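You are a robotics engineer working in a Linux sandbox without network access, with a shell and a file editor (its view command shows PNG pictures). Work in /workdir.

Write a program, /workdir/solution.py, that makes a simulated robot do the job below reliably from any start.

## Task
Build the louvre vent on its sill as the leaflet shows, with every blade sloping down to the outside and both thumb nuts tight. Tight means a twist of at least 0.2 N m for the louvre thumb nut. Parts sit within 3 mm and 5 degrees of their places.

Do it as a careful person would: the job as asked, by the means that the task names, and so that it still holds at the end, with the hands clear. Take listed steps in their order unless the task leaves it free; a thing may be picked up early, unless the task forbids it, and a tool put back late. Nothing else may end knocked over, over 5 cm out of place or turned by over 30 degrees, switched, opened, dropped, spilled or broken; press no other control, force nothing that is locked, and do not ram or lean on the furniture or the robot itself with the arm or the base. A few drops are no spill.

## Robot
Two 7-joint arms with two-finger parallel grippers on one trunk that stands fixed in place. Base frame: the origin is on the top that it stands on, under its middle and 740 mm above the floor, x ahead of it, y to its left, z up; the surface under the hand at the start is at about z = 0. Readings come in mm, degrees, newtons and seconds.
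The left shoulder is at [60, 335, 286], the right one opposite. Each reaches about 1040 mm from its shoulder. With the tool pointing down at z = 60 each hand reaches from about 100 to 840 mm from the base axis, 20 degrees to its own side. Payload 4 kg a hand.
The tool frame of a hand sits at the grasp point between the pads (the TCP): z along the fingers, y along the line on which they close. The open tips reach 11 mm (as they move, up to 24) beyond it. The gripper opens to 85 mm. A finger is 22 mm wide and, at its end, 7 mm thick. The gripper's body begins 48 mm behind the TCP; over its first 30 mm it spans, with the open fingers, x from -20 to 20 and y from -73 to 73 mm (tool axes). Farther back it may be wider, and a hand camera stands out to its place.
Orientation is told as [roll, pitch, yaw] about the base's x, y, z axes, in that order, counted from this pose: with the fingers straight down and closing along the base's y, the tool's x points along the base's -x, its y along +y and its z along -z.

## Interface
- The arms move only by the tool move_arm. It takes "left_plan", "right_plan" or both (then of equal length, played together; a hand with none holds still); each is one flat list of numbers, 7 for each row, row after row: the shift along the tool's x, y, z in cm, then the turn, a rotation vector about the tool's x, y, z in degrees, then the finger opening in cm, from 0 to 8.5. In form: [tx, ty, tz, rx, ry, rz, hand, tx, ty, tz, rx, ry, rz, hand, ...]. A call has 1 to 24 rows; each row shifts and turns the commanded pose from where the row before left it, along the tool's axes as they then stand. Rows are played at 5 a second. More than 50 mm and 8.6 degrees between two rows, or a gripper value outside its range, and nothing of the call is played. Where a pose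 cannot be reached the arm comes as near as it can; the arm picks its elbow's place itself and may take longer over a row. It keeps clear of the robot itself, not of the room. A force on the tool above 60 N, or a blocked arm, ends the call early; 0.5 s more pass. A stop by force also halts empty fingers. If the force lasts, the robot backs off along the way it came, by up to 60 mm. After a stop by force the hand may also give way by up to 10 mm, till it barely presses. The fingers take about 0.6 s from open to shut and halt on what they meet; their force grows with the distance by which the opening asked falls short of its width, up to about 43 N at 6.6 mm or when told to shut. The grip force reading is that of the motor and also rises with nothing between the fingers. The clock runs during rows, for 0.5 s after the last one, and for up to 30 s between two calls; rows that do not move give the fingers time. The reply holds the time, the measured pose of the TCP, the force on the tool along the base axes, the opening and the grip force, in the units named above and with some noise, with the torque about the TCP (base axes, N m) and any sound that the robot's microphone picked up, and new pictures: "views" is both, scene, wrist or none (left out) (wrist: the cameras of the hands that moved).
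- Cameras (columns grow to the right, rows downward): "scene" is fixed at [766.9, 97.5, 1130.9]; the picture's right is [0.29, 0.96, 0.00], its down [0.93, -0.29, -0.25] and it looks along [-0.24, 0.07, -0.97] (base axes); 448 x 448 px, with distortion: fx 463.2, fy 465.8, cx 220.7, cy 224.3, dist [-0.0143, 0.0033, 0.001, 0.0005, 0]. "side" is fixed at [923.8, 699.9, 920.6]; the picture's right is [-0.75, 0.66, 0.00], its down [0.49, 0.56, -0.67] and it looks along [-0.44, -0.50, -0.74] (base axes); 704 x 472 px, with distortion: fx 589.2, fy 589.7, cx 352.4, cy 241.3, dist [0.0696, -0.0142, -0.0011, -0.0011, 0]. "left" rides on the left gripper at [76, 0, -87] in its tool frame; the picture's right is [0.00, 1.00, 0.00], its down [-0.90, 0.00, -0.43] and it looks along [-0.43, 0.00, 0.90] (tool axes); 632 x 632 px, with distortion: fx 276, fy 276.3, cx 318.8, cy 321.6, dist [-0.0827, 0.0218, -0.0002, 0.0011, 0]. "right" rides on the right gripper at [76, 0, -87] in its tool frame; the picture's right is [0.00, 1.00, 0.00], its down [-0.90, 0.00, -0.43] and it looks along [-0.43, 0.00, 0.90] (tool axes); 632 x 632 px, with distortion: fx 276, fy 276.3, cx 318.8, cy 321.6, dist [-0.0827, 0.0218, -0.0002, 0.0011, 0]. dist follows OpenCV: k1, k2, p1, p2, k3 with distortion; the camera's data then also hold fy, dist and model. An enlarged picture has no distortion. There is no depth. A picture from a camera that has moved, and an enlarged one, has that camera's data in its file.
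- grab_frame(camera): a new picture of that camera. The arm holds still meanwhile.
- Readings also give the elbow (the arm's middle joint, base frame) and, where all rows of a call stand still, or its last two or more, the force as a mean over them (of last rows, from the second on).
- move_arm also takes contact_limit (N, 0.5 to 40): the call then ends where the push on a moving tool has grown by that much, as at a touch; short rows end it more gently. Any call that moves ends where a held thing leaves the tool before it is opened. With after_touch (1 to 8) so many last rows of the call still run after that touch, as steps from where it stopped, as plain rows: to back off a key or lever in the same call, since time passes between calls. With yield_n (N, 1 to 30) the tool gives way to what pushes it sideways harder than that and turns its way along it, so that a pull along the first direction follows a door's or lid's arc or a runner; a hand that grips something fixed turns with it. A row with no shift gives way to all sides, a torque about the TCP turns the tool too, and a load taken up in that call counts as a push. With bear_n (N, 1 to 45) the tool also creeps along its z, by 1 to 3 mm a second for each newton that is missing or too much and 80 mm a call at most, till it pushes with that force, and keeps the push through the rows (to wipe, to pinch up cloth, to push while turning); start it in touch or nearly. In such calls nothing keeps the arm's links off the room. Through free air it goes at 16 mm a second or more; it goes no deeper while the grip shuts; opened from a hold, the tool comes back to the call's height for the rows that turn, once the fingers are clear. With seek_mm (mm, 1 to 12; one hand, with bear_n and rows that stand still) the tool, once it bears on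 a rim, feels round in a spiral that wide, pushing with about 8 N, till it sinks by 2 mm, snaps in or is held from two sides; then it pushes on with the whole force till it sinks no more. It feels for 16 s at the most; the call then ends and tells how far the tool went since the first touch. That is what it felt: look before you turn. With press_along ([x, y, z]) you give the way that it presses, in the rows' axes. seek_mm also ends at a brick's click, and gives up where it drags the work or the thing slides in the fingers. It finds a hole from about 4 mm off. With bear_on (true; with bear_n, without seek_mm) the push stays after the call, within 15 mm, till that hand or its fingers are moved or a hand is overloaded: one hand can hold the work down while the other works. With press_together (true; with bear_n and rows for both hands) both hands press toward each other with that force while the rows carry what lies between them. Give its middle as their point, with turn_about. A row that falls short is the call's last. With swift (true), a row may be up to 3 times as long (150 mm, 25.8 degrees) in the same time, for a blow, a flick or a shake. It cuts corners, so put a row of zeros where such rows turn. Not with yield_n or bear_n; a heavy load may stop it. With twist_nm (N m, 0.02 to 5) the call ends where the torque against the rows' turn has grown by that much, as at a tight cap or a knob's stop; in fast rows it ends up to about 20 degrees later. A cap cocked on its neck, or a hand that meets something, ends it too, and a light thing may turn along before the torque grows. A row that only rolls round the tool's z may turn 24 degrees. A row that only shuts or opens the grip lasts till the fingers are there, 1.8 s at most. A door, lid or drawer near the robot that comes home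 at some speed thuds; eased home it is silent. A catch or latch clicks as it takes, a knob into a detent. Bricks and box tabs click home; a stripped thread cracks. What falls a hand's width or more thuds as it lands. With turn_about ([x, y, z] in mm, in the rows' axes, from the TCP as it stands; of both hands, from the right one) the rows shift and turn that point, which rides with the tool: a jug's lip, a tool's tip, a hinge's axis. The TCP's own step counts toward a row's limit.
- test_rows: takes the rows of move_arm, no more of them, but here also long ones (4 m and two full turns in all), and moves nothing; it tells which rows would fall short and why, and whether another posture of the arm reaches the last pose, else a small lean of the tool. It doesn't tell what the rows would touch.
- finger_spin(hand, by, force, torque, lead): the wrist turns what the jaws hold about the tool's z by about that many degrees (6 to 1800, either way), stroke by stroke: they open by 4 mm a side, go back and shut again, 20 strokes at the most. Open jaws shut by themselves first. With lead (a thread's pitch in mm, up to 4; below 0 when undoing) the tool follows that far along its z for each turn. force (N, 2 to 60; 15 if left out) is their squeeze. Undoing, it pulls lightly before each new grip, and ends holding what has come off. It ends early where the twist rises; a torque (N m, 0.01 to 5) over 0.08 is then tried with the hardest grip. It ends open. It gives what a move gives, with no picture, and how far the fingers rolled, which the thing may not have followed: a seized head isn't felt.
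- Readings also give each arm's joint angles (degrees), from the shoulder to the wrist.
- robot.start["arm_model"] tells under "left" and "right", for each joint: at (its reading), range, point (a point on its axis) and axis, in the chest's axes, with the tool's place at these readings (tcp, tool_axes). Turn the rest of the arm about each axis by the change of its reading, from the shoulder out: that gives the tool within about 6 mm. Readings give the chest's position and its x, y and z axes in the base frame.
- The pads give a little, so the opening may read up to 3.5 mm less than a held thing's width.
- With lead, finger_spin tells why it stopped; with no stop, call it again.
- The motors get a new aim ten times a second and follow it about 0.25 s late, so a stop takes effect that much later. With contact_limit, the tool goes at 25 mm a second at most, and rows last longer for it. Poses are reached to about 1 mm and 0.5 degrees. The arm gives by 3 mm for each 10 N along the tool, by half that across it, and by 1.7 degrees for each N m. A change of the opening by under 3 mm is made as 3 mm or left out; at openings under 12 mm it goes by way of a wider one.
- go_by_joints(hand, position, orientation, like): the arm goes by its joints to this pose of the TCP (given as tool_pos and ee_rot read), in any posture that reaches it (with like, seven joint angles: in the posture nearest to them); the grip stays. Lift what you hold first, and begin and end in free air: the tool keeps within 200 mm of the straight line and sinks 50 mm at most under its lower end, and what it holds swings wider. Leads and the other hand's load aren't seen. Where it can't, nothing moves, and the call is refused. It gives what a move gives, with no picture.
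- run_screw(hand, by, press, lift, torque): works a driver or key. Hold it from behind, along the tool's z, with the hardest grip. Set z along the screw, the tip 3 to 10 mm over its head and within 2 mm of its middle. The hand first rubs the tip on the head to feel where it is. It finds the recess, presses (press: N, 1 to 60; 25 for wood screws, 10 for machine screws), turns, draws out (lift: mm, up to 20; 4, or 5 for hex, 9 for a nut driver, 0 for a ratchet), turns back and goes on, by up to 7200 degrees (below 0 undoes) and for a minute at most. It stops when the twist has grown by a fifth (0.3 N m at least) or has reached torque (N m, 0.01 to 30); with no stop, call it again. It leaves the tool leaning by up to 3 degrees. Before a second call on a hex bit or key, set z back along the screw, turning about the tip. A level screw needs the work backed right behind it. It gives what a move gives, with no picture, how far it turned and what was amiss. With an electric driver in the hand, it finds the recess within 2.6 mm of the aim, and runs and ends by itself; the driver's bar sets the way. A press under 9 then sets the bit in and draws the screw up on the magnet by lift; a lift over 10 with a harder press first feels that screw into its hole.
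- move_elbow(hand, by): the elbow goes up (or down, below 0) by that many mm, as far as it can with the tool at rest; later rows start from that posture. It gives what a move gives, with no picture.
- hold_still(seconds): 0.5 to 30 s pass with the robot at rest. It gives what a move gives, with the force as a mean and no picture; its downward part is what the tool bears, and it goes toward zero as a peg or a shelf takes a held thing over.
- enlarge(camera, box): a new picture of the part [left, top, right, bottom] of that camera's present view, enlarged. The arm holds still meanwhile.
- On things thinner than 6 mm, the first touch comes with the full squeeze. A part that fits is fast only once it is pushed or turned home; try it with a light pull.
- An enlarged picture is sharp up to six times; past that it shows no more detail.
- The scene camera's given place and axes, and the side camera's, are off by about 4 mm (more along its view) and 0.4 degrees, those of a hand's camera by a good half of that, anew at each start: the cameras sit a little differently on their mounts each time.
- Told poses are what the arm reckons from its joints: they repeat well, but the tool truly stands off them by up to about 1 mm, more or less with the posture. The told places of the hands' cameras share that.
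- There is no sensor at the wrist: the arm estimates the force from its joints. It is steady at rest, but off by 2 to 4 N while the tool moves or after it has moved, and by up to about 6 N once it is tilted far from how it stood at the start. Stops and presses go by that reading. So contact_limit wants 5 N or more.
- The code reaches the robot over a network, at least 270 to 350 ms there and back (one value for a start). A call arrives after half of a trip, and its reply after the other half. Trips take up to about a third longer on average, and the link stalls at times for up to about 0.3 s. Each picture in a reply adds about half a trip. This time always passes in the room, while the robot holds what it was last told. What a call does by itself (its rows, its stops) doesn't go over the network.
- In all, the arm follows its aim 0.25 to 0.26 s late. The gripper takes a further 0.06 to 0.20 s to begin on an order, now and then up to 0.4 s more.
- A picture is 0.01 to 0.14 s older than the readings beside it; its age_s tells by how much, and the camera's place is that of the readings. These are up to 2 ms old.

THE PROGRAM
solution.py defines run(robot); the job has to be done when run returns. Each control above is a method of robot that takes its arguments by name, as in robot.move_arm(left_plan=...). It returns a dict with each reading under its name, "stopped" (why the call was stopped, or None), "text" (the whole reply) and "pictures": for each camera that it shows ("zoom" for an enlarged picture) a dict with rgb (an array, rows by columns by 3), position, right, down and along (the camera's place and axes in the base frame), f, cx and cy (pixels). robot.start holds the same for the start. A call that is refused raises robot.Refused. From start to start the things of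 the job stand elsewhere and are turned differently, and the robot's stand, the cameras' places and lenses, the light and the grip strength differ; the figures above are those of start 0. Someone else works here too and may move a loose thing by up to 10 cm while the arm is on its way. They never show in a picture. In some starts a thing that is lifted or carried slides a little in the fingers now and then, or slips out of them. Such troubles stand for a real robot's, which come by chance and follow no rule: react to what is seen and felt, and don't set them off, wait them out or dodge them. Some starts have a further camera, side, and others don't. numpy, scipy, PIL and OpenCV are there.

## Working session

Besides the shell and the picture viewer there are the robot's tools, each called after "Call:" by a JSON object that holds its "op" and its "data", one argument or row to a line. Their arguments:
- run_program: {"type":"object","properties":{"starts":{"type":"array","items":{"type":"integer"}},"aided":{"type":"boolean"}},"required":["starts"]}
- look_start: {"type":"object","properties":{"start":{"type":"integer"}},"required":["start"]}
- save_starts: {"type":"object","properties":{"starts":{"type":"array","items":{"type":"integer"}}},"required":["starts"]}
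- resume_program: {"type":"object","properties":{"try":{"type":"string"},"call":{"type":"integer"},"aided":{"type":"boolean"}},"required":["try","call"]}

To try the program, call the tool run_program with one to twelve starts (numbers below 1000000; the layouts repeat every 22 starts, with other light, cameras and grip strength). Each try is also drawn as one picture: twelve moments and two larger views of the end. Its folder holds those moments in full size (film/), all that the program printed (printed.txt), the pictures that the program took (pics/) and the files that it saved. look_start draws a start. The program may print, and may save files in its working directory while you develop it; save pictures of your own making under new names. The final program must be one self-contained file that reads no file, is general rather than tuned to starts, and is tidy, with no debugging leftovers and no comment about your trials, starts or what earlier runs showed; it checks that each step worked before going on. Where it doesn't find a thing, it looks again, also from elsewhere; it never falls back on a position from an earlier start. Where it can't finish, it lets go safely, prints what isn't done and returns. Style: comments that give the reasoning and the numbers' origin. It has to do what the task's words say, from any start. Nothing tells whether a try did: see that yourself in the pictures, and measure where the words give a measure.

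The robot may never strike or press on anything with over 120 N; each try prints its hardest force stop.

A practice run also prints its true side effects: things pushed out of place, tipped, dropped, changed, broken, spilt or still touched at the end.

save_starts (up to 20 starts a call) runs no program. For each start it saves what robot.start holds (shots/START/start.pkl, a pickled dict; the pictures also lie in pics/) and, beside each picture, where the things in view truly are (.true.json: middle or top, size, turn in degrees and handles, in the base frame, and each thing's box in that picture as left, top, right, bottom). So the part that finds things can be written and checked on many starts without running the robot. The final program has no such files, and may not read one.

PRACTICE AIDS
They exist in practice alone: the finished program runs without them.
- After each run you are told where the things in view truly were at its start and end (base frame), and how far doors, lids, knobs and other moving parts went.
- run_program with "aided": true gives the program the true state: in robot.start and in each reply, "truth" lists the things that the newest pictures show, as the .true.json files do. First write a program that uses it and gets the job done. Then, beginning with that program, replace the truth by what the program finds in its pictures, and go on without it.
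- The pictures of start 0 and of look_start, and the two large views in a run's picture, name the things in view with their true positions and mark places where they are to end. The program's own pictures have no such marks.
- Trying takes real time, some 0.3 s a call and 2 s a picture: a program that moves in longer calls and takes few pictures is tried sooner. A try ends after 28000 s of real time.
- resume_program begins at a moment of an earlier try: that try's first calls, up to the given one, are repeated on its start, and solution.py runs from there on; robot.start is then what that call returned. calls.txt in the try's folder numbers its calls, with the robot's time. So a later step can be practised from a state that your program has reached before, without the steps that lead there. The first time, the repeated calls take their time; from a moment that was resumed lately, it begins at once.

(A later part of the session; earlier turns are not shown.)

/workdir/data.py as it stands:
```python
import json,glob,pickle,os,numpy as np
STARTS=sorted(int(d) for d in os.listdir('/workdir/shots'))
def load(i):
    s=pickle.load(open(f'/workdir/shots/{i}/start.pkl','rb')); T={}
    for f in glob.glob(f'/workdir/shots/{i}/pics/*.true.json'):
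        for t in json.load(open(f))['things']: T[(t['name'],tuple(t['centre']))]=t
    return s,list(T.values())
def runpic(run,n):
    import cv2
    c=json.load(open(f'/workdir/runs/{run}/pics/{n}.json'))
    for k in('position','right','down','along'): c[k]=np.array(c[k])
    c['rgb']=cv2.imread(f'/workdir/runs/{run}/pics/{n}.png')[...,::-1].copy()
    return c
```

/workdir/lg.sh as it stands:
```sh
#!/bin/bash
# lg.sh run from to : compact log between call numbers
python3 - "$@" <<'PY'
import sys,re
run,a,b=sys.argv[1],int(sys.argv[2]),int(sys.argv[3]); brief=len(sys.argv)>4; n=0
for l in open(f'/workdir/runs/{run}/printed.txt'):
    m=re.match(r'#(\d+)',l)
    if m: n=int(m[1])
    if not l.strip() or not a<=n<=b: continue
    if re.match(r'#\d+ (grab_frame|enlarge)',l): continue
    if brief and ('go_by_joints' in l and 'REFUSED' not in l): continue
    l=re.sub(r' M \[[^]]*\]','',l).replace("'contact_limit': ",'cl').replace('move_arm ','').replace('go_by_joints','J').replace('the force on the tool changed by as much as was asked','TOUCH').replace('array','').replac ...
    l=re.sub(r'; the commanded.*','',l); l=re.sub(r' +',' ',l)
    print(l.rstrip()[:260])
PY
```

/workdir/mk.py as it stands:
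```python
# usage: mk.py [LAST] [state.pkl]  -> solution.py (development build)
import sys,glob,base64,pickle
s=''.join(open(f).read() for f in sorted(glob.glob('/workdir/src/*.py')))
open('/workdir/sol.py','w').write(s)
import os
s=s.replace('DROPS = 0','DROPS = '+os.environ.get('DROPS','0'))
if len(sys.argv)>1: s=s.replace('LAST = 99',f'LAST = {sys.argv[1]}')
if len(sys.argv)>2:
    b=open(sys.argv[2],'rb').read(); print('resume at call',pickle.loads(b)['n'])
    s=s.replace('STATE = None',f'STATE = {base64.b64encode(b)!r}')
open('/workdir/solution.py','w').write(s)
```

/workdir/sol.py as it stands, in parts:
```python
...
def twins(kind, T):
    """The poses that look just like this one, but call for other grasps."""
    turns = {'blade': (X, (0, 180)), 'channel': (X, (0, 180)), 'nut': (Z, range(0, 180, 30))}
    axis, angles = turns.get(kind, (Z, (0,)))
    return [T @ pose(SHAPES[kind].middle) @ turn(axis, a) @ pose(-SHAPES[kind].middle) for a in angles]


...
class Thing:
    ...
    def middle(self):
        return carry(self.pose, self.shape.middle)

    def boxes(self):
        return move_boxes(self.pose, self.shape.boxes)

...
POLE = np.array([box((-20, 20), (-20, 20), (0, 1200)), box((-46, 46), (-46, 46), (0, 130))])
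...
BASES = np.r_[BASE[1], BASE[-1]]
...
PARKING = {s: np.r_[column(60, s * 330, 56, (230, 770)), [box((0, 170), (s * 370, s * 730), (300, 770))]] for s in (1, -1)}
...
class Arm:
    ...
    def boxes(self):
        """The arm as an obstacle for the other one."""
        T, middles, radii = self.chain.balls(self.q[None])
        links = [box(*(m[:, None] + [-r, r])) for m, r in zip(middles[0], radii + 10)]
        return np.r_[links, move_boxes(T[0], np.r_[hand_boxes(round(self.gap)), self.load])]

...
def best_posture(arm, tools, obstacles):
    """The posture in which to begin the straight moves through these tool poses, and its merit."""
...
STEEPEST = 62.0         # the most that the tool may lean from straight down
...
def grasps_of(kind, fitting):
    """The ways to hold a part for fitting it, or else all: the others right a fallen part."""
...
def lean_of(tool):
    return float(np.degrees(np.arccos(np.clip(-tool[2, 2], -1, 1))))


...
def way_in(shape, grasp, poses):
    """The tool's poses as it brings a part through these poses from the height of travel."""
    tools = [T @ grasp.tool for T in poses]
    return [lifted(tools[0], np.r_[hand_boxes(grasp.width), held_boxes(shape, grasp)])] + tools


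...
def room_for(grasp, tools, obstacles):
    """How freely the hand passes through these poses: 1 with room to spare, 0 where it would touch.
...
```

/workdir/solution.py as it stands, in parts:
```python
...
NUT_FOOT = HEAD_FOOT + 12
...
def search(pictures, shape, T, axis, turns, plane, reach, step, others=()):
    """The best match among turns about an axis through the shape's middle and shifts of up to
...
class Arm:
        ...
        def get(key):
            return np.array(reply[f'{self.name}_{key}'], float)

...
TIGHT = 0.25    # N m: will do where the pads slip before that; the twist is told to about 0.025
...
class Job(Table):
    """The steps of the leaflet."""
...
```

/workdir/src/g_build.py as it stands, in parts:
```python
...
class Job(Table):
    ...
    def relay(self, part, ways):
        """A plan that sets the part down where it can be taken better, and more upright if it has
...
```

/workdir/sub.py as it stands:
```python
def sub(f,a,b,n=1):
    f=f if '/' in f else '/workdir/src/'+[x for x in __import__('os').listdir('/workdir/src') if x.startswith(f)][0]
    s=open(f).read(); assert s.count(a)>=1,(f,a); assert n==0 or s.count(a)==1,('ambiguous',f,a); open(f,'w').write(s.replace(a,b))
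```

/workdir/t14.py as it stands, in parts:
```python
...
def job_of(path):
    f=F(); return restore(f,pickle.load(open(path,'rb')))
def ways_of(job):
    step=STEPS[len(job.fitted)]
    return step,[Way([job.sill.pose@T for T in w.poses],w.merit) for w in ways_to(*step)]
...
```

```bash
cd /workdir; python3 - <<'E'
from sub import sub
sub('g_', '''        if 'torque asked' not in str(stopped) or T[2, 3] > NUT_FOOT + 3:''', '''        slipped_at = re.search(r'about ([\\d.]+) N m', str(stopped))
        tight = float(slipped_at[1]) >= TIGHT if slipped_at else 'torque' in str(stopped)
        if not tight or T[2, 3] > NUT_FOOT + 3:''')
E
cat > exp3.py <<'E'

_tighten = Job.tighten
def tighten(self, nut):
    _tighten(self, nut)
    r = self.robot.grab_frame(camera='scene')
    print('   EXP', [t for t in r.get('truth', []) if 'nut' in str(t)])
Job.tighten = tighten
E
python3 mk.py 99 runs/027_start672/state_512.pkl; cat exp3.py >> solution.py
```

```text
resume at call 512
```

Call:
{"op": "resume_program", "data": {
  "try": "027_start672",
  "call": 512,
  "aided": true
}}

```text
start 672: the program ran to its end; ended at 2248 s after 42 calls; force stops 0; side effects: none; picture: runs/030_start672/film.png
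truly, at the start (base frame, mm): blade holder middle [532.0, -23.0, 20.0], turned 126.0 degrees; blade holder middle [576.0, 374.0, 20.0], turned 103.0 degrees; louvre blade middle [566.0, 195.0, 31.0], turned 93.0 degrees; blade holder middle [566.0, -90.0, 20.0], turned 96.0 degrees; blade holder middle [527.0, 452.0, 20.0], turned 94.0 degrees; louvre blade middle [531.0, 193.0, 31.0], turned 93.0 degrees; blade holder middle [343.0, -14.0, 20.0], turned 112.0 degrees; blade holder middle [467.0, 347.0, 20.0], turned 94.0 degrees; louvre blade middle [496.0, 192.0, 31.0], turned 93.0 degrees; blade holder middle [438.0, -18.0, 20.0], turned 124.0 degrees; blade holder middle [418.0, 472.0, 20.0], turned 81.0 degrees; louvre blade middle [461.0, 190.0, 31.0], turned 93.0 degrees; louvre head middle [363.0, 578.0, 6.0], turned 174.0 degrees; jamb channel middle [367.0, -95.0, 80.0], turned 76.0 degrees; jamb channel middle [314.0, 431.0, 80.0], turned -95.0 degrees; louvre thumb nut middle [544.0, -176.0, 8.0], turned 82.0 degrees
truly, at the end (base frame, mm): blade holder middle [350.0, 64.0, 80.0], turned 90.0 degrees; blade holder middle [350.0, 277.0, 40.0], turned 90.0 degrees; louvre blade middle [349.0, 171.0, 161.0], turned 90.0 degrees; blade holder middle [350.0, 64.0, 40.0], turned 90.0 degrees; blade holder middle [350.0, 277.0, 80.0], turned 90.0 degrees; louvre blade middle [349.0, 171.0, 121.0], turned -90.0 degrees; blade holder middle [350.0, 64.0, 160.0], turned 90.0 degrees; blade holder middle [350.0, 277.0, 120.0], turned 90.0 degrees; louvre blade middle [349.0, 171.0, 81.0], turned 90.0 degrees; blade holder middle [350.0, 64.0, 120.0], turned 90.0 degrees; louvre blade middle [350.0, 171.0, 41.0], turned -90.0 degrees; louvre head middle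 [350.0, 171.0, 179.0], turned -90.0 degrees; jamb channel middle [350.0, 279.0, 100.0], turned -90.0 degrees; jamb channel middle [350.0, 62.0, 100.0], turned 90.0 degrees; louvre thumb nut middle [350.0, 58.0, 193.0], turned 152.0 degrees; louvre thumb nut middle [350.0, 282.0, 193.0], turned 13.0 degrees
                                                                                                                                                                                                                                                                                                                                                                                                                                                                                                                                                                                                                                                                                                                                                                                                                                                                                                                                                                                                                                                                                                                                                                                                                                                                                                                                                                                                                                                                                                                                                                                                                                                                                                                                                                                                                                                                                                                                                                                                                                                                                                                                                                           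                                                                                                                                                                                                                                                                                                                                                                                                 
 wall 529 cpu 2 MB 107
```

```bash
cd /workdir; grep "finger_spin\|EXP\|tightened" runs/030_start672/printed.txt | cut -c1-330; python3 mk.py; cat t14.py; cat src/e_plan.py
```

```text
#517 1969s finger_spin left {'by': 1800, 'torque': 0.23, 'lead': 1} [350.7, 281.9, 213.9] [-0.2, -0.1, 147.0] F [-0.3, 0.0, -2.8] M [-0.12, -0.19, -0.02] gap 39.6 0.0 fingers rolled: 2.0 | strokes: 2 | stopped: the twist at the wrist rose to the torque asked for
#519 1980s finger_spin left {'by': 90, 'torque': 0.35, 'lead': 1} [350.8, 282.9, 213.5] [-0.2, 0.1, 57.1] F [0.7, -0.3, -2.3] M [0.02, 0.24, -0.28] gap 39.6 0.0 fingers rolled: 90.0 | strokes: 2
    tightened 185.71
   EXP [{'name': 'louvre thumb nut', 'centre': [350.0, 58.0, 198.0], 'size': [27.0, 27.0, 16.0], 'yaw': 51.0, 'tilt': 0, 'foot_top_z': [190.0, 206.0]}, {'name': 'louvre thumb nut', 'centre': [350.0, 282.0, 193.0], 'size': [27.0, 27.0, 16.0], 'yaw': 14.0, 'tilt': 0, 'foot_top_z': [185.0, 201.0]}]
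#529 2057s finger_spin left {'by': 1800, 'torque': 0.23, 'lead': 1} [350.6, 58.1, 216.0] [-0.4, -0.1, -90.7] F [-0.8, -0.9, -1.0] M [0.11, -0.11, -0.16] gap 40.7 0.1 fingers rolled: 900.0 | strokes: 6
#531 2131s finger_spin left {'by': 1800, 'torque': 0.23, 'lead': 1} [350.4, 58.7, 215.0] [0.0, -0.5, -90.6] F [-1.2, -1.0, -1.7] M [0.15, -0.14, -0.26] gap 40.3 0.1 fingers rolled: 900.0 | strokes: 6
#533 2170s finger_spin left {'by': 1800, 'torque': 0.23, 'lead': 1} [350.1, 58.1, 214.5] [-0.4, -0.2, 79.7] F [-0.3, 1.9, -2.3] M [-0.26, -0.07, -0.2] gap 39.6 0.1 fingers rolled: 244.0 | strokes: 4 | stopped: the twist at the wrist rose to the torque asked for
#535 2181s finger_spin left {'by': 90, 'torque': 0.35, 'lead': 1} [349.8, 58.4, 213.7] [0.2, 0.0, -10.4] F [-1.0, -0.3, -1.7] M [-0.05, 0.06, -0.24] gap 39.6 0.0 fingers rolled: 90.0 | strokes: 2
    tightened 185.36
   EXP [{'name': 'louvre thumb nut', 'centre': [350.0, 59.0, 193.0], 'size': [27.0, 27.0, 16.0], 'yaw': 152.0, 'tilt': 0, 'foot_top_z': [185.0, 201.0]}, {'name': 'louvre thumb nut', 'centre': [350.0, 283.0, 193.0], 'size': [27.0, 27.0, 16.0], 'yaw': 14.0, 'tilt': 0, 'foot_top_z': [185.0, 201.0]}]
#546 2222s finger_spin left {'by': 1800, 'torque': 0.23, 'lead': 1} [350.0, 282.7, 214.1] [-0.2, 0.1, 54.1] F [-0.1, 0.4, 0.0] M [-0.05, 0.05, -0.17] gap 39.6 0.0 fingers rolled: 93.0 | strokes: 4 | stopped: the twist at the wrist rose to the torque asked for
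#548 2238s finger_spin left {'by': 90, 'torque': 0.35, 'lead': 1} [349.6, 282.3, 213.7] [-0.1, 0.0, 24.3] F [-1.0, -1.5, -0.3] M [0.22, -0.11, -0.09] gap 40.7 0.2 fingers rolled: 90.0 | strokes: 2
    tightened 185.66
   EXP [{'name': 'louvre thumb nut', 'centre': [350.0, 58.0, 193.0], 'size': [27.0, 27.0, 16.0], 'yaw': 152.0, 'tilt': 0, 'foot_top_z': [185.0, 201.0]}, {'name': 'louvre thumb nut', 'centre': [350.0, 282.0, 193.0], 'size': [27.0, 27.0, 16.0], 'yaw': 13.0, 'tilt': 0, 'foot_top_z': [185.0, 201.0]}]
import sys
from data import *; import sol; from sol import *
class F: pass
def job_of(path):
    f=F(); return restore(f,pickle.load(open(path,'rb')))
def ways_of(job):
    step=STEPS[len(job.fitted)]
    return step,[Way([job.sill.pose@T for T in w.poses],w.merit) for w in ways_to(*step)]
if __name__=='__main__':
    job=job_of('runs/019_start201/state_378.pkl')
    step,ways=ways_of(job)
    part,pl,f=job.choose(step[0],ways)
    print(pl.pick,pl.place)
    a=pl.arm; a.q=pl.pick; a.gap=4.4; a.load=held_boxes(part.shape,pl.grasp); job.remove(part)
    o=job.other_arm(a); o.q=best_posture(o,[PARKED[o.side]],POLE)[0]
    qs=route(a,pl.place,np.r_[job.obstacles(),o.boxes()],job.random,job.floor)
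    for q in qs: print(q, a.chain.forward(q[None])[0][0][:3,3])
    for q in np.linspace(pl.pick,qs[0],9): T=a.chain.forward(q[None])[0][0]; print(T[:3,3],lean_of(T))
# ------------------------------------------------------------------------------ grasps and ways

HIGH = CEILING + 28     # hands and what they hold travel with their lowest point up here
SHOULDER = np.array([60.0, 330, 286])
WRIST = 309.5           # from the TCP back to the wrist joint
WRIST_REACH = 685.0     # from the shoulder, with the elbow still bent by 40 degrees
STEEPEST = 62.0         # the most that the tool may lean from straight down

Grasp = collections.namedtuple('Grasp', 'tool width opening merit')     # tool: in the part's frame
Way = collections.namedtuple('Way', 'poses merit')                      # the part's poses; the last is its place
Plan = collections.namedtuple('Plan', 'merit arm start grasp way pick place')    # pick, place: postures


def pinches(point, closing, width, straight, leans, beyond, merit=1.0, aside=0.0, room=8.0):
    """Grasps round a point, both ways round, leant about the closing line from the straight
    approach, with the tips that far beyond the point and room to spare on either side."""
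    grasps = []
    for lean, side in itertools.product(leans, (1, -1)):
        z = turn(closing, lean)[:3, :3] @ straight
        x = np.cross(closing, z)
        tool = pose(point + (beyond - tip_reach(width)) * z + aside * x, np.array([side * x, side * closing, z]).T)
        grasps.append(Grasp(tool, width, width + 2 * room, merit))
    return grasps


def edge_on(grasp):
    """Whether this is a blade held by its faces, of which the hand's camera sees only one edge."""
    return grasp.width < 10


def edge_marks(grasp):
    """The places on that edge that tell how the blade sits, in the tool frame: the corner that is
    farthest to the camera's side, and a point next to the pads."""
    corners = carry(inverse(grasp.tool), [(x, 0, z) for x in (-101, 101) for z in (0, 45)])
    sight = corners - CAMERA[:3, 3]
    corner = corners[np.argmax(sight[:, 0] / sight[:, 2])]
    top = carry(inverse(grasp.tool), [(grasp.tool[0, 3] + 30 * np.sign(grasp.tool[0, 0]), 0, 45)])[0]
    return np.array([corner, top])


@functools.cache
def grasps_of(kind, fitting):
    """The ways to hold a part for fitting it, or else all: the others right a fallen part."""
    around, spare = range(0, 360, 15), []
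    if kind.endswith('holder'):
        grasps = pinches(20 * Z, Y, 40, -Z, range(-90, 91, 5), 8)
        point = np.array([SHAPES[kind].middle[0], 0, 18])
        spare = pinches(point, Y, 40, -Z, around, 5, 0.8) + pinches(point + (0, 6, -5), X, 31, -Z, around, 4, 0.6)
    elif kind == 'blade':
        def by_faces(places, leans):
            return [g for x in places for lean in leans
                    for g in pinches(x * X + 35 * Z, Y, 4.5, -Z, [lean], 10, (1 - abs(x) / 150) * (1 - abs(lean) / 150))]

        def by_edges(places, leans):
            # The tips stay a millimetre above a table on which it lies flat.
            return [g for x in places for lean in leans
                    for g in pinches(x * X + 22.5 * Z, Z, 45, -Y, [lean], 1.2, 0.4 - abs(x) / 400 - abs(lean) / 400, room=5)]

        # For fitting, a corner has to be in the camera's view, which reaches 49 degrees off its axis.
        grasps = [g for g in by_faces((0, -25, 25, -50, 50), (0, -15, 15, -30, 30))
                  if unit(carry(inverse(CAMERA), edge_marks(g)[0]))[2] > np.cos(np.radians(46))]
        grasps += by_edges((0, -25, 25), [0])
        spare = by_faces((0, -40, 40, -80, 80), range(-60, 61, 20)) + by_edges((-55, 55, -85, 85), (0, -25, 25))
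    elif kind == 'channel':
        grasps = pinches(np.array([-3, 0, 145]), Y, 45, -Z, range(-30, 31, 15), 15)
        spare = pinches(np.array([0, 0, 135]), Y, 45, -Z, around, 5, 0.8)
        spare += [g for y in (-10, 10) for g in pinches(np.array([0, y, 135]), X, 32, -Z, np.sign(y) * np.array([-30, -45, -60]), 5, 0.6)]
    elif kind == 'head':
        def across(x, lean):
            # Leaning, the tips stay higher, so that their corners clear the table.
            return pinches(x * X + 6 * Z, Y, 52, -Z, [lean], 3.5 - abs(lean) / 6.5, 1 - abs(x) / 100 - abs(lean) / 50)

        # Held 20 mm off its middle toward the hand's camera, one of its holes is in that camera's view.
        grasps = [g for x in (-20, 20) for lean in (0, -15, 15) for g in across(x, lean) if g.tool[0, 0] * x > 0]
        spare = [g for x in (0, -45, 45) for lean in (0, -15, 15, -30, 30) for g in across(x, lean)]
    else:
        grasps = pinches(11 * Z, Y, 26.4, -Z, [0], 7)
        spare = pinches(11 * Z, Y, 26.4, -Z, around, 3, 0.8)
        spare += [g for aside in (-7, 7) for g in pinches(11 * Z, Y, 26.4, -Z, around, 1, 0.4, aside)]
    return [g for g in grasps + ([] if fitting else spare)
            if hand_clearance(g.tool[None], hand_boxes(g.width)[6:], SHAPES[kind].boxes, -np.inf)[0] > 3]


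def blade_seat(level, lean=45.0):
    """A blade with its lower edge in the holders' notch (at y -14, z 4), leaning to the inside."""
    return shift(0, -14, SILL_TOP + level * PITCH + 4) @ turn(X, lean) @ shift(z=2.25) @ turn(X, -2 * lean)


def seat_of(kind, side, level):
    """Where a part belongs, in the sill's frame."""
    if kind == 'blade':
        return blade_seat(level)
    if kind == 'channel':
        return shift(side * (POST_X - 4), 0, SILL_TOP) @ turn(Z, 90 + 90 * side)
    return shift(side * POST_X, 0, {'head': HEAD_FOOT, 'nut': NUT_FOOT}.get(kind, SILL_TOP + level * PITCH))


def ways_to(kind, side, level):
    """The ways by which a part may come to its place, in the sill's frame."""
    seat = seat_of(kind, side, level)
    over = shift(side * POST_X, 0, STUD_TOP + 4)
    if kind == 'blade':
        # Where the hand has no room to lean all the way, the blade tips onto its ledges as it is let go.
        return [Way([shift(z=40) @ blade_seat(level, lean) @ turn(Z, yaw), blade_seat(level, lean) @ turn(Z, yaw)], merit)
                for lean, merit in ((45, 1.0), (35, 0.75), (25, 0.5)) for yaw in (0, 180)]
    if kind == 'channel':
        return [Way([seat @ shift(-35, 0, 1.5), seat], 1.0)]
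    if kind == 'head':
        # It comes from the side, so that it does not hide the frame from the camera.
        return [Way([T @ turn(Z, yaw) for T in (shift(0, y, 10) @ over, over, seat)], 1.0) for yaw in (0, 180) for y in (-75, 75)]
    if kind == 'nut':
        on = shift(z=THREAD_START - NUT_FOOT) @ seat
        return [Way([T @ turn(Z, yaw) for T in (over, on, on @ turn(Z, -120))], 1.0) for yaw in range(0, 360, 30)]
    return [Way([over, seat], 1.0)]


def way_down(T):
    """The way by which a part is set down on the table."""
    return Way([shift(z=25) @ T, T], 1.0)


def lean_of(tool):
    return float(np.degrees(np.arccos(np.clip(-tool[2, 2], -1, 1))))


def held_boxes(shape, grasp):
    return move_boxes(inverse(grasp.tool), shape.boxes)


def lifted(tool, boxes):
    """The pose straight above, from which the hand and these boxes on it can travel.  Far from
    both shoulders the hand leans back up there, or the arm would be too short."""
    toward = SHOULDER * [1, np.sign(tool[1, 3]), 1] - tool[:3, 3]
    for lean in range(0, 31, 5):
        T = pose(tool[:3, 3], turn(unit(np.cross(Z, toward)), lean)[:3, :3] @ tool[:3, :3])
        T = shift(z=max(HIGH - hand_clearance(T[None], boxes, (), most=np.inf)[0], 10)) @ T
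        if np.linalg.norm(carry(T, -WRIST * Z) - toward - tool[:3, 3]) < WRIST_REACH:
            break
    return T


def way_in(shape, grasp, poses):
    """The tool's poses as it brings a part through these poses from the height of travel."""
    tools = [T @ grasp.tool for T in poses]
    return [lifted(tools[0], np.r_[hand_boxes(grasp.width), held_boxes(shape, grasp)])] + tools


def way_out(grasp, tool):
    """The open hand's poses as it leaves a part: a finger under the part is drawn out first."""
    clear = tool @ shift(z=-30) if abs(tool[2, 1]) > 0.2 else shift(z=30) @ tool
    return [tool, clear, lifted(clear, hand_boxes(grasp.opening))]


def room_for(grasp, tools, obstacles):
    """How freely the hand passes through these poses: 1 with room to spare, 0 where it would touch.
    The pads often have to come close to something; that must not hide how close the rest comes."""
    poses = line_of(tools, 14)
    boxes = hand_boxes(grasp.opening)
    pads = np.r_[boxes[:2], hand_boxes(grasp.width)[:2]]
    if hand_clearance(poses, pads, ()).min() < 0.9:
        return 0.0
    close = hand_clearance(poses, pads, obstacles, -np.inf, 10).min()
    wide = hand_clearance(poses, boxes[2:], obstacles, 0, 22).min()
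    return float(np.sqrt(ramp(close, 1, 8) * ramp(wide, 4, 22)))


def plans(arms, part, grasps, starts, ways, things, loose):
    """The choices of an arm, a start pose, a grasp and a way that bring a part to its place, best
    first.  Each check can only lower a choice's merit, so only the leading choice is checked on."""
    obstacles = np.concatenate([POLE] + [t.boxes() for t in things if t is not part])
    movable = np.concatenate([POLE] + [t.boxes() for t in loose if t is not part])
    ways = [way for way in ways if hand_clearance(line_of([shift(z=HIGH) @ way.poses[0]] + way.poses, 20),
                                                  part.shape.boxes, movable, -np.inf).min() > 4]

    @functools.cache
    def path(g, s=None, w=None):
        tools = way_in(part.shape, grasps[g], [starts[s]] if w is None else ways[w].poses)
        return tools if w is None else tools + way_out(grasps[g], tools[-1])[1:]

    @functools.cache
    def room(g, **end):
        return room_for(grasps[g], path(g, **end), np.r_[obstacles, BASES])

    @functools.cache
    def posture(a, g, **end):
        other = PARKING[-arms[a].side]
        q, merit = best_posture(arms[a], path(g, **end), np.r_[obstacles, other])
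        return q, merit * room_for(grasps[g], path(g, **end), other)

    choices = []
    for g, grasp in enumerate(grasps):
        leans = [[lean_of(T @ grasp.tool) for T in poses] for poses in (starts, [way.poses[-1] for way in ways])]
        for (s, first), (w, _) in itertools.product(*([(k, v) for k, v in enumerate(x) if v < STEEPEST] for x in leans)):
            choices += [(-grasp.merit * ways[w].merit * (1 - (first / 100) ** 2), 0, a, s, g, w) for a in range(len(arms))]
    heapq.heapify(choices)
    while choices:
        merit, checked, a, s, g, w = heapq.heappop(choices)
        if checked == -4:
            yield Plan(-merit, arms[a], starts[s], grasps[g], ways[w], posture(a, g, s=s)[0], posture(a, g, w=w)[0])
            continue
        # The end with fewer poses goes first: one check there tells about many choices.
        end = {'s': s} if (checked % 2 == 0) == (len(starts) <= len(ways)) else {'w': w}
        factor = room(g, **end) if checked > -2 else np.sqrt(max(posture(a, g, **end)[1], 0))
        if factor > 0:
            heapq.heappush(choices, (merit * factor, checked - 1, a, s, g, w))


def viewpoints(target, far):
    """Tool poses whose camera has the target that far off, in the part of its picture that is free
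    of the fingers."""
    poses = []
    for (lean, bearing), roll in itertools.product([(0, 0)] + [(28, b) for b in range(0, 360, 60)], range(0, 360, 45)):
        axes = turn(Z, bearing) @ turn(Y, lean) @ turn(Z, roll - bearing) @ pose(axes=DOWN)
        poses.append(pose(target) @ axes @ shift(z=-far) @ turn(Y, 8) @ pose(-CAMERA[:3, 3]))
    return np.array(poses)
```

```bash
cd /workdir; cat src/b_shapes.py | sed -n 1,219p; ./lg.sh 027_start662 366 400 | cut -c1-220
```

```text
# --------------------------------------------------------------------------------------- parts
# All sizes were triangulated from enlarged hand-camera pictures of the parts.

SILL_TOP = 20.0
POST_X = 112.5          # the posts stand this far either side of the sill's middle
POST_TOP = 179.5
STUD_TOP = 198.0
PITCH = 40.0            # a holder's height
FRAME_TOP = SILL_TOP + 4 * PITCH
HEAD_FOOT = FRAME_TOP - 7   # the head's skirt reaches down over the channels
NUT_FOOT = HEAD_FOOT + 12
THREAD_START = 192.0    # a nut drops this far over its stud before the thread takes
RACK_FLOOR = 8.0        # the blades' lower edges in their rack
SLOTS = (-52.5, -17.5, 17.5, 52.5)


def prism(axis, low, high, outline):
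    """Corners of a convex outline, given in the other two axes, drawn out along an axis."""
    return np.array([np.insert(np.array(p, float), axis, end) for end in (low, high) for p in outline])


def block(x, y, z):
    return box_corners(box(x, y, z))


def circle(radius, x=0.0, y=0.0, sides=16):
    a = np.arange(sides) * 2 * np.pi / sides
    return np.c_[x + radius * np.cos(a), y + radius * np.sin(a)]


def drawn(outline, z, up=1):
    """A closed line on a level face: the rim of a hole, say."""
    return np.c_[outline, np.full(len(outline), z)], up * Z


class Shape:
    """A part as convex solids, with the edges that a camera can see on it.

    points, tangents: samples of the edges; faces: the normals of the two faces at each;
    inside: points well within the outline from any side; boxes: what the planner keeps clear of;
    skin: points spread evenly over its convex hull, with their normals; lumps: the solids' corners;
    stripes: for a thing that is told by its stripes, points on them and points between them.
    """

    def __init__(self, colour, solids, rims, boxes, spacing, stripes=None):
        self.colour, self.stripes = colour, stripes
        self.boxes = np.array(boxes)
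        self.corners = np.concatenate(solids)
        self.middle = (self.corners.min(0) + self.corners.max(0)) / 2
        self.radius = np.linalg.norm(self.corners - self.middle, axis=1).max()
        hulls = [ConvexHull(s) for s in solids]
        self.solids = [np.unique(h.equations.round(6), axis=0) for h in hulls]
        edges = []
        for k, hull in enumerate(hulls):
            for i, j in zip(*np.nonzero(hull.neighbors > np.arange(len(hull.neighbors))[:, None])):
                normals = hull.equations[[i, hull.neighbors[i, j]], :3]
                if normals[0] @ normals[1] < 0.999:
                    edges.append((*hull.points[np.delete(hull.simplices[i], j)], normals, k))
        for line, normal in rims:
            edges += [(a, b, np.array([normal, normal]), -1) for a, b in zip(line, np.roll(line, 1, 0))]
        samples = []
        for a, b, normals, owner in edges:
            n = max(1, round(np.linalg.norm(b - a) / spacing))
            for p in a + (b - a) * (np.arange(n)[:, None] + 0.5) / n:
                # Where two solids meet there is a seam, not an edge.
                if owner < 0 or not any(k != owner and (s[:, :3] @ p + s[:, 3]).max() < 0.05
                                        for k, s in enumerate(self.solids)):
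                    samples.append((p, unit(b - a), normals, owner < 0, np.linalg.norm(b - a) / n))
        self.points, self.tangents, self.faces, self.rim, self.length = map(np.array, zip(*samples))
        self.sharp = self.rim | ((self.faces[:, 0] * self.faces[:, 1]).sum(1) < 0.76)
        random = np.random.default_rng(0)
        cloud = random.uniform(self.corners.min(0), self.corners.max(0), (4000, 3))
        within = np.any([(cloud @ s[:, :3].T + s[:, 3]).max(1) < 0 for s in self.solids], 0)
        self.inside = stripes[0] if stripes else cloud[within][:48]
        self.lumps = solids
        hull = ConvexHull(self.corners)
        facets = hull.points[hull.simplices]
        areas = np.linalg.norm(np.cross(facets[:, 1] - facets[:, 0], facets[:, 2] - facets[:, 0]), axis=1)
        chosen = np.searchsorted(np.cumsum(areas) / areas.sum(), (np.arange(64) + 0.5) / 64)
        self.skin = (random.dirichlet((1, 1, 1), 64)[:, None] @ facets[chosen])[:, 0], hull.equations[chosen, :3]

    def edges_seen(self, T, eye, others=()):
        """Indices of the edge samples that show from the eye, and which of them are outline."""
        local = carry(inverse(T), eye)
        facing = (self.faces * unit(local - self.points)[:, None]).sum(-1) > 0.02
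        outline = facing[:, 0] != facing[:, 1]
        index = np.nonzero(outline | (self.sharp & facing[:, 0]))[0]
        index = index[~blocked(self.points[index], local, self.solids)]
        index = index[~blocked(carry(T, self.points[index]), eye, others)]
        return index, outline[index]


def holder_shape(side, colour):
    """Origin: the foot of the bore.  The ledge faces -side * x and falls toward -y at 45 degrees."""
    ledge = (-21 * side, -10 * side)
    solids = [prism(1, -20, 20, [(x * side, z) for x, z in ((-10, 0), (10, 0), (10, 40), (-8, 40), (-10, 37))]),
              prism(0, *ledge, [(-14, 0), (20, 0), (20, 34), (16, 34), (-14, 4)]),
              prism(0, *ledge, [(-20, 0), (-14, 0), (-14, 4), (-20, 10)])]
    bore = [(-4.3, -9.3), (4.3, -9.3), (4.3, 9.3), (-4.3, 9.3)]
    return Shape(colour, solids, [drawn(bore, 40), drawn(bore, 0, -1)],
                 [box((-10, 10), (-20, 20), (0, 40)), box(ledge, (-20, 20), (0, 34))], 2.5)


def sill_shape():
    end = POST_X + 28
    solids = [prism(0, -end, end, [(28, 0), (28, SILL_TOP), (-25, SILL_TOP), (-34, 14), (-34, 0)])]
    boxes, rims = [box((-end - 16, end + 16), (-50, 44), (0, 12)), box((-end, end), (-34, 28), (0, SILL_TOP))], []
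    for s in (-1, 1):
        x = s * POST_X
        solids.append(prism(0, x - 4, x + 4, [(-9, SILL_TOP), (9, SILL_TOP), (9, POST_TOP - 4), (6.5, POST_TOP),
                                              (-6.5, POST_TOP), (-9, POST_TOP - 4)]))
        solids.append(np.r_[prism(2, POST_TOP, STUD_TOP - 1, circle(3, x)), drawn(circle(2, x), STUD_TOP)[0]])
        boxes += [box((x - 4, x + 4), (-9, 9), (0, POST_TOP)), box((x - 3, x + 3), (-3, 3), (0, STUD_TOP))]
        # The wooden stops at the corners, each with a hexagon screw.
        for y, t in ((28.2, 1), (-34.2, -1)):
            solids.append(block((s * (end - 22), s * (end + 0.2)), (y, y + 16 * t), (0, 10)))
            solids.append(block((s * (end + 0.2), s * (end + 16.2)), (y - 10 * t, y + 16 * t), (0, 10)))
            rims.append(drawn(circle(2.7, s * (end + 8.2), y + 8 * t, 6), 12))
    return Shape('green', solids, rims, boxes, 4.0)


def channel_shape():
    """Origin: the middle of its foot.  It is open toward +x; the flanges' ends are chamfered."""
    solids = [block((-16, -14), (-22.5, 22.5), (0, 160))]
    solids += [prism(2, 0, 160, [(x, s * y) for x, y in ((-14, 20.5), (13, 20.5), (16, 22), (16, 22.5), (-14, 22.5))])
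               for s in (-1, 1)]
    return Shape('green', solids, [], [box((-16, 16), (-22.5, 22.5), (0, 160))], 4.0)


# The leaflet is an A3 board that leans back by 30 degrees; its origin is the middle of its foot.
LEAN_BACK = turn(X, -30)
# Its dark patches (left, right, bottom, top, how dark): title, the two large views, the 12 steps.
PRINT = [(-197, -7, 274, 293, 0.8), (-18, 58, 20, 78, 0.8), (86, 195, 33, 57, 1.0), (82, 163, 84, 92, 0.5)] + [
    (80 * (k % 5) + a, 80 * (k % 5) + b, c - 87.5 * (k // 5), d - 87.5 * (k // 5), share) for k in range(12)
    for a, b, c, d, share in ((-192, -130, 193, 222, 0.55), (-190, -132, 222, 238, 0.25),
                              (-200, -192, 253, 270, 0.7), (-165, -123, 253, 270, 0.4))]
SHAPES = {
    'grey holder': holder_shape(1, 'grey'),
    'black holder': holder_shape(-1, 'black'),
    'sill': sill_shape(),
    'channel': channel_shape(),
    'blade': Shape('cream', [block((-101, 101), (-2.25, 2.25), (0, 45))], [],
                   [box((-101, 101), (-2, 2), (0, 45))], 3.0),
    'rack': Shape('cream', [block((-101, 101), (y - 2, y + 2), (RACK_FLOOR, RACK_FLOOR + 45)) for y in SLOTS], [],
                  [box((-80, 80), (-75, 75), (0, 25))], 5.0,
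                  [np.array(list(itertools.product(range(-88, 89, 16), ys, [RACK_FLOOR + 45]))) for ys in (SLOTS, (-35, 0, 35))]),
    'head': Shape('green', [block((-128.5, 128.5), (-26, 26), (0, 12))],
                  [drawn(circle(3.8, s * POST_X, 0, 12), 12) for s in (-1, 1)],
                  [box((-128.5, 128.5), (-26, 26), (0, 12))], 4.0),
    'nut': Shape('brass', [np.r_[prism(2, 4.7, 15.2, circle(13.6, sides=24)), drawn(circle(12.9, sides=24), 16)[0]],
                           prism(2, 0, 4.7, circle(8))],
                 [drawn(circle(3.4, sides=12), 16), drawn(circle(3.4, sides=12), 1, -1), drawn(circle(4.3, sides=12), 0, -1)],
                 [box((-13, 13), (-13, 13), (0, 16))], 3.0),
    'leaflet': Shape('cream', [carry(LEAN_BACK, block((-210, 210), (0, 2), (1, 302)))], [],
                     [box((-212, 212), (-2, 6), (0, 304), LEAN_BACK), box((-212, 212), (80, 190), (0, 130))], 12.0),
}


def resting(kind):
    """The poses in which a part can lie on the table, its middle over the origin; upright first."""
    shape = SHAPES[kind]
    downs = {'holder': (-Z, X, -X, Y, -Y, Z), 'nut': (-Z, X, Z), 'channel': (-Z, X, -X, Y), 'blade': (-Y,)}
    poses = [pose(axes=Rotation.align_vectors([-Z], [down])[0].as_matrix()) @ pose(-shape.middle)
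             for down in downs.get(kind.split()[-1], (-Z,))]
    return [shift(z=-carry(T, shape.corners)[:, 2].min()) @ T for T in poses]


def twins(kind, T):
    """The poses that look just like this one, but call for other grasps."""
    turns = {'blade': (X, (0, 180)), 'channel': (X, (0, 180)), 'nut': (Z, range(0, 180, 30))}
    axis, angles = turns.get(kind, (Z, (0,)))
    return [T @ pose(SHAPES[kind].middle) @ turn(axis, a) @ pose(-SHAPES[kind].middle) for a in angles]


def misfit(shape, A, B):
    """How far a corner of the shape in one pose is at the most from the nearest in another pose."""
    return np.linalg.norm(carry(A, shape.corners)[:, None] - carry(B, shape.corners), axis=-1).min(1).max()


def quarter_turns(kind, T):
    """0 for a part that stands upright, 1 on its side, 2 on its head.  A blade is used as it lies."""
    return 0 if kind == 'blade' else min(round(np.arccos(U[2, 2].clip(-1, 1)) * 2 / np.pi) for U in twins(kind, T))


def spins_freely(kind, T):
    return kind == 'nut' and T[2, 2] ** 2 > 0.9


class Thing:
    """Something on the table.  Its pose is where it was last seen or put."""

    def __init__(self, kind, where):
        self.kind, self.shape, self.pose = kind, SHAPES[kind], where
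        self.faint = False      # it was once taken for gone while it was there
        self.searches = 0       # how often it has been looked for in vain

    def middle(self):
        return carry(self.pose, self.shape.middle)

    def boxes(self):
        return move_boxes(self.pose, self.shape.boxes)

    def solids(self):
        # The rack is known by the blades in it, but these are things of their own.
        return [] if self.kind == 'rack' else [planes @ inverse(self.pose) for planes in self.shape.solids]


def joined(things):
    """One shape, in the base frame, with the edges and solids of all these things."""
    whole = copy.copy(things[0].shape)
    whole.points = np.concatenate([carry(t.pose, t.shape.points) for t in things])
    for name in ('tangents', 'faces'):
        setattr(whole, name, np.concatenate([getattr(t.shape, name) @ t.pose[:3, :3].T for t in things]))
    for name in ('rim', 'sharp', 'length'):
        setattr(whole, name, np.concatenate([getattr(t.shape, name) for t in things]))
    whole.solids = [planes for t in things for planes in t.solids()]
    return whole


#367 1157s J right {'dq': 0} [501.7,-193.0,284.4] [0.1,-19.8,-0.2] F [-0.6,0.3,-1.8] gap 60.8 0.0
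#369 1164s J right {'dq': 1} [504.6,-143.7,280.5] [14.2,-16.2,-91.1] F [0.3,0.3,-2.0] gap 60.8 0.0
#371 1172s J right {'dq': 1} [504.5,-241.6,280.5] [-14.0,-16.0,90.9] F [-0.8,0.5,-2.4] gap 60.8 0.1
 identify channel [0.03,0.16,0.11,0.61,0.24,0.17] 0.79 [ 569.41 -193.09 22.5 ] [-0.59 0.81 0. ] [-0.81 -0.59 0. ]
=== fitted 12 at call 372
 PLAN ('channel',1,0) channel True left 0.29 lean 0.0 0.0 [113.51 -1.65 80. ]
#373 1197s J right {'dq': 12} [116.6,-655.0,379.8] [0.1,0.1,-180.0] F [-0.2,0.6,-2.5] gap 60.8 0.0
#374 1202s J left {'dq': 1} [391.4,327.3,381.8] [0.0,-0.1,142.4] F [-0.9,-2.2,-0.5] gap 20.8 0.1
#375 1206s J left {'dq': 9} [112.5,1.7,384.7] [-0.3,-0.1,104.9] F [0.6,-1.8,0.2] gap 20.8 0.0
 locate channel 0.61 0.91 [-0.54 0.07 -0. 0. -0. 0.36]
#377 1214s left {cl14} [112.9,0.9,207.4] [0.1,-0.1,105.2] F [0.0,-1.1,1.0] gap 60.8 0.0
 locate channel 0.69 0.96 [ 0.26 -0.63 -0. 0. 0. 0.11]
#379 1218s left {cl14} [114.2,1.0,151.9] [0.1,0.0,105.7] F [-0.7,-2.8,1.6] gap 60.8 0.0
#380 1220s left {} [113.4,1.4,152.3] [0.0,0.1,105.7] F [-0.4,-3.0,1.1] gap 45.1 33.5
#381 1230s left {cl14} [114.2,2.6,385.5] [0.1,0.1,105.7] F [1.1,-2.5,-1.3] gap 45.1 33.5
#382 1232s J left {'dq': 1} [235.3,-23.8,385.1] [0.2,-0.1,135.0] F [-1.9,-0.1,-0.5] gap 45.1 33.3
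 frame 0.93 [-0.46 -0.59 -0.71 -0.1 -0.02 -0.06]
 held channel [0.84,0.84,0.86,0.73,0.76] [ 0.14 0.45 -0.62 0.29 -0.14 0.02]
#385 1243s left {cl14} [237.4,-23.3,172.5] [-0.1,0.3,134.9] F [-1.7,-3.0,-0.7] gap 45.1 33.2
#386 1247s left {cl10} [263.0,-48.8,172.7] [0.4,-0.1,134.9] F [-3.0,2.2,-1.0] gap 45.1 33.8
#387 1249s left {cl8} [262.9,-48.8,172.4] [0.4,0.0,134.9] F [-2.3,0.5,0.6] gap 45.1 33.5 stopped in row 3 (left hand): TOUCH
 at seat [ 0.64 -0.71 0.92 -0.21 0.11 -0.05]
#388 1250s left {} [264.3,-50.6,172.3] [0.4,0.0,134.9] F [1.2,-1.6,-0.4] gap 61.2 0.0
#389 1252s left {cl14} [265.5,-51.9,202.9] [0.4,0.0,134.9] F [-2.3,-2.2,1.4] gap 61.2 0.1
#390 1255s left {cl14} [265.9,-51.5,253.2] [0.4,0.0,134.9] F [-2.2,-2.7,0.1] gap 61.2 0.0
 frame 0.91 [-0.79 -0.43 -0.93 -0.05 -0.03 -0.04]
 seated channel 0.52 0.85 [-1.38 -2.72 1.49 -0.92 0.75 0.21]
=== fitted 13 at call 391
setback: no way to fit a channel
=== fitted 13 at call 391
=== fitted 13 at call 391
setback: no way to fit a channel
=== fitted 13 at call 391
=== fitted 13 at call 391
setback: no way to fit a channel
=== fitted 13 at call 391
=== fitted 13 at call 391
setback: no way to fit a channel
=== fitted 13 at call 391
=== fitted 13 at call 391
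setback: no way to fit a channel
=== fitted 13 at call 391
=== fitted 13 at call 391
setback: no way to fit a channel
=== fitted 13 at call 391
=== fitted 13 at call 391
setback: no way to fit a channel
=== fitted 13 at call 391
TRACE Traceback (most recent call last):
 File "solution.py",line 2327,in run
 job.build()
 ~~~~~~~~~^^
 File "solution.py",line 2284,in build
 self.carry_on()
 ~~~~~~~~~~~~~^^
 File "solution.py",line 2292,in carry_on
 raise Trouble('too many tries')
<run_path>.Trouble: too many tries
Stopped: too many tries.
#392 1265s J left {'dq': 1} [442.1,392.5,320.4] [-0.2,-0.1,157.4] F [0.1,-2.1,1.3] gap 61.2 0.1
#393 1269s J left {'dq': 16} [116.5,655.2,380.2] [0.0,-0.1,179.9] F [0.1,-3.5,0.7] gap 61.2 0.0
Not done: channel,head,nut,nut,tightening the nuts.
[353] setback: it slipped out of the right hand
[391] setback: no way to fit a channel
[391] setback: no way to fit a channel
[391] setback: no way to fit a channel
[391] setback: no way to fit a channel
[391] setback: no way to fit a channel
[391] setback: no way to fit a channel
[391] setback: no way to fit a channel
[391] TRACE Traceback (most recent call last):
 File "solution.py",line 2327,in run
 job.build()
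 ~~~~~~~~~^^
 File "solution.py",line 2284,in build
 self.carry_on()
 ~~~~~~~~~~~~~^^
 File "solution.py",line 2292,in carry_on
 raise Trouble('too many tries')
<run_path>.Trouble: too many tries
[391] Stopped: too many tries.
[393] Not done: channel,head,nut,nut,tightening the nuts. wall 1160 cpu 101 MB 255
```

View /workdir/runs/027_start662/film.png

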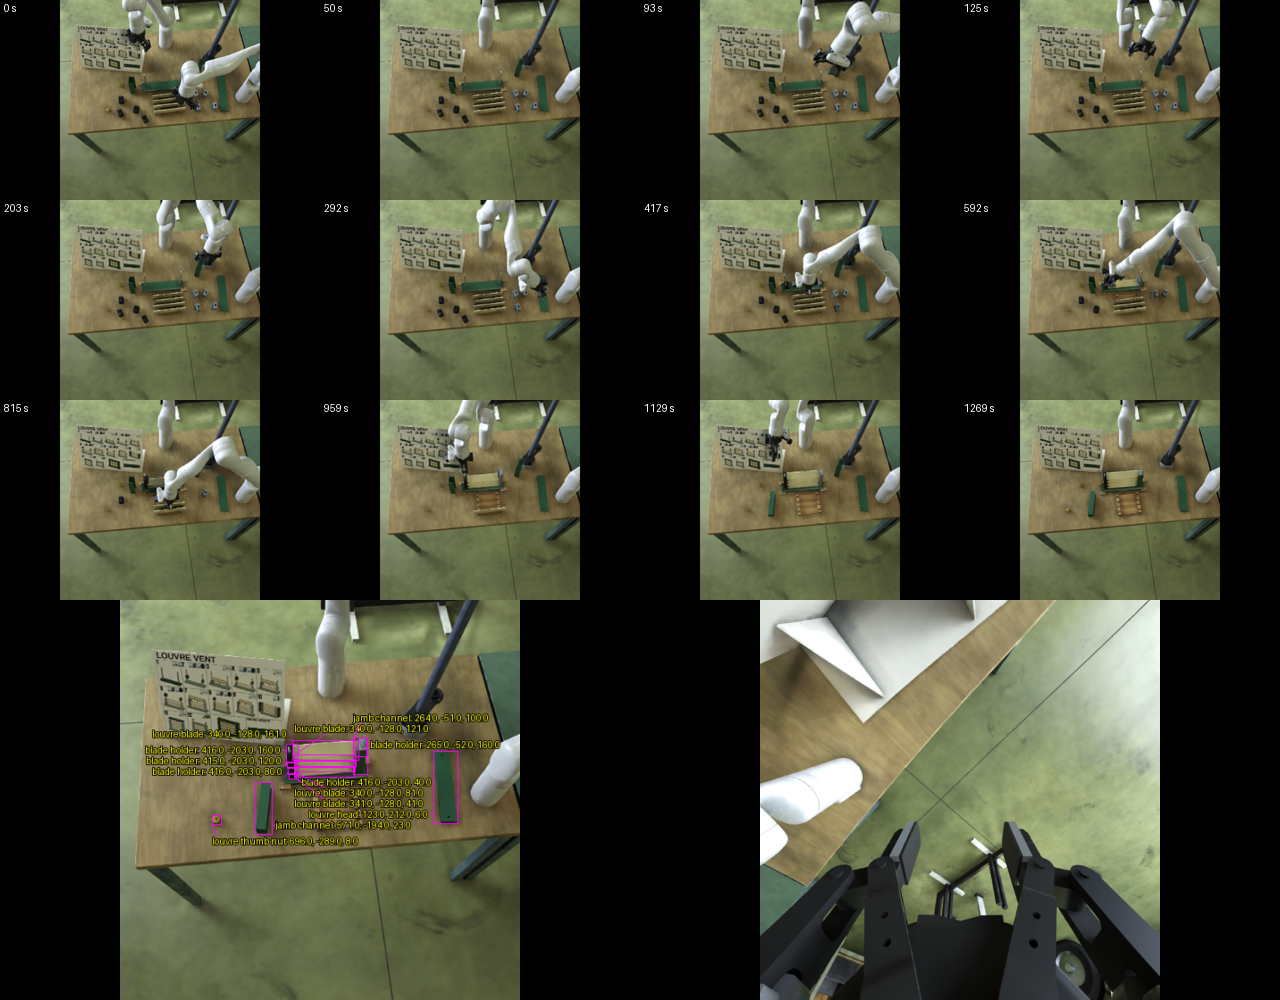

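```bash
cd /workdir; cat > t40.py <<'E'
from t14 import *
import time
job=job_of('runs/027_start662/state_391.pkl')
step,ways=ways_of(job)
part=[t for t in job.loose if t.kind=='channel'][0]
print(part.pose, [(t.kind,t.middle().round()) for t in job.things if t.kind in('rack','nut','leaflet','head','sill')])
obstacles = np.concatenate([POLE] + [t.boxes() for t in job.things if t is not part])
for T in twins('channel',part.pose):
    print('twin',T[:3,3],T[:3,:3].T)
    for g in grasps_of('channel',False):
        l=lean_of(T@g.tool)
        if l<STEEPEST:
            tools=way_in(part.shape,g,[T])
            r=room_for(g,tools,np.r_[obstacles,BASES])
            ps=[best_posture(a,tools,np.r_[obstacles,PARKING[-a.side]])[1] for a in job.arms]
            print('  ',g.width,g.tool[:3,3],g.tool[:3,2],g.tool[:3,0],'lean',round(l),'room',round(r,2),np.round(ps,2))
t=time.time();print(job.relay(part,ways),time.time()-t)
E
python3 t40.py
```

```text
[[  -0.59   -0.     -0.81  634.13]
 [   0.81   -0.     -0.59 -146.06]
 [   0.     -1.      0.     22.5 ]
 [   0.      0.      0.      1.  ]] [('sill', array([ 341., -125.,   99.])), ('leaflet', array([ 406., -530.,  131.])), ('rack', array([416., -15.,  30.])), ('nut', array([ 697., -289.,    8.])), ('nut', array([ 513., -346.,    8.])), ('head', array([122., 212.,   6.]))]
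twin [ 634.13 -146.06   22.5 ] [[-0.59  0.81  0.  ]
 [-0.   -0.   -1.  ]
 [-0.81 -0.59  0.  ]]
   32 [  0.   -19.28 151.07] [ 0.    0.5  -0.87] [-0.    0.87  0.5 ] lean 60 room 0.0 [-0.88 -0.02]
   32 [  0.   -19.28 151.07] [ 0.    0.5  -0.87] [ 0.   -0.87 -0.5 ] lean 60 room 0.0 [-0.88 -0.02]
   32 [  0.   -23.12 148.12] [ 0.    0.71 -0.71] [-0.    0.71  0.71] lean 45 room 0.0 [-0.88  0.24]
   32 [  0.   -23.12 148.12] [ 0.    0.71 -0.71] [ 0.   -0.71 -0.71] lean 45 room 0.0 [-0.88  0.24]
   32 [  0.   -26.07 144.28] [ 0.    0.87 -0.5 ] [-0.    0.5   0.87] lean 30 room 0.0 [-0.88  0.72]
   32 [  0.   -26.07 144.28] [ 0.    0.87 -0.5 ] [ 0.   -0.5  -0.87] lean 30 room 0.0 [-0.88  0.72]
twin [ 504.69 -240.12   22.5 ] [[-0.59  0.81  0.  ]
 [ 0.    0.    1.  ]
 [ 0.81  0.59 -0.  ]]
   32 [  0.    19.28 151.07] [ 0.   -0.5  -0.87] [ 0.    0.87 -0.5 ] lean 60 room 1.0 [-1.36 -0.92]
   32 [  0.    19.28 151.07] [ 0.   -0.5  -0.87] [-0.   -0.87  0.5 ] lean 60 room 0.37 [-1.36 -0.92]
   32 [  0.    23.12 148.12] [ 0.   -0.71 -0.71] [ 0.    0.71 -0.71] lean 45 room 1.0 [-1.36 -1.39]
   32 [  0.    23.12 148.12] [ 0.   -0.71 -0.71] [-0.   -0.71  0.71] lean 45 room 1.0 [-1.36 -1.39]
   32 [  0.    26.07 144.28] [ 0.   -0.87 -0.5 ] [ 0.    0.5  -0.87] lean 30 room 1.0 [-1.36 -0.88]
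   32 [  0.    26.07 144.28] [ 0.   -0.87 -0.5 ] [-0.   -0.5   0.87] lean 30 room 1.0 [-1.36 -0.88]
None 0.20526409149169922
```

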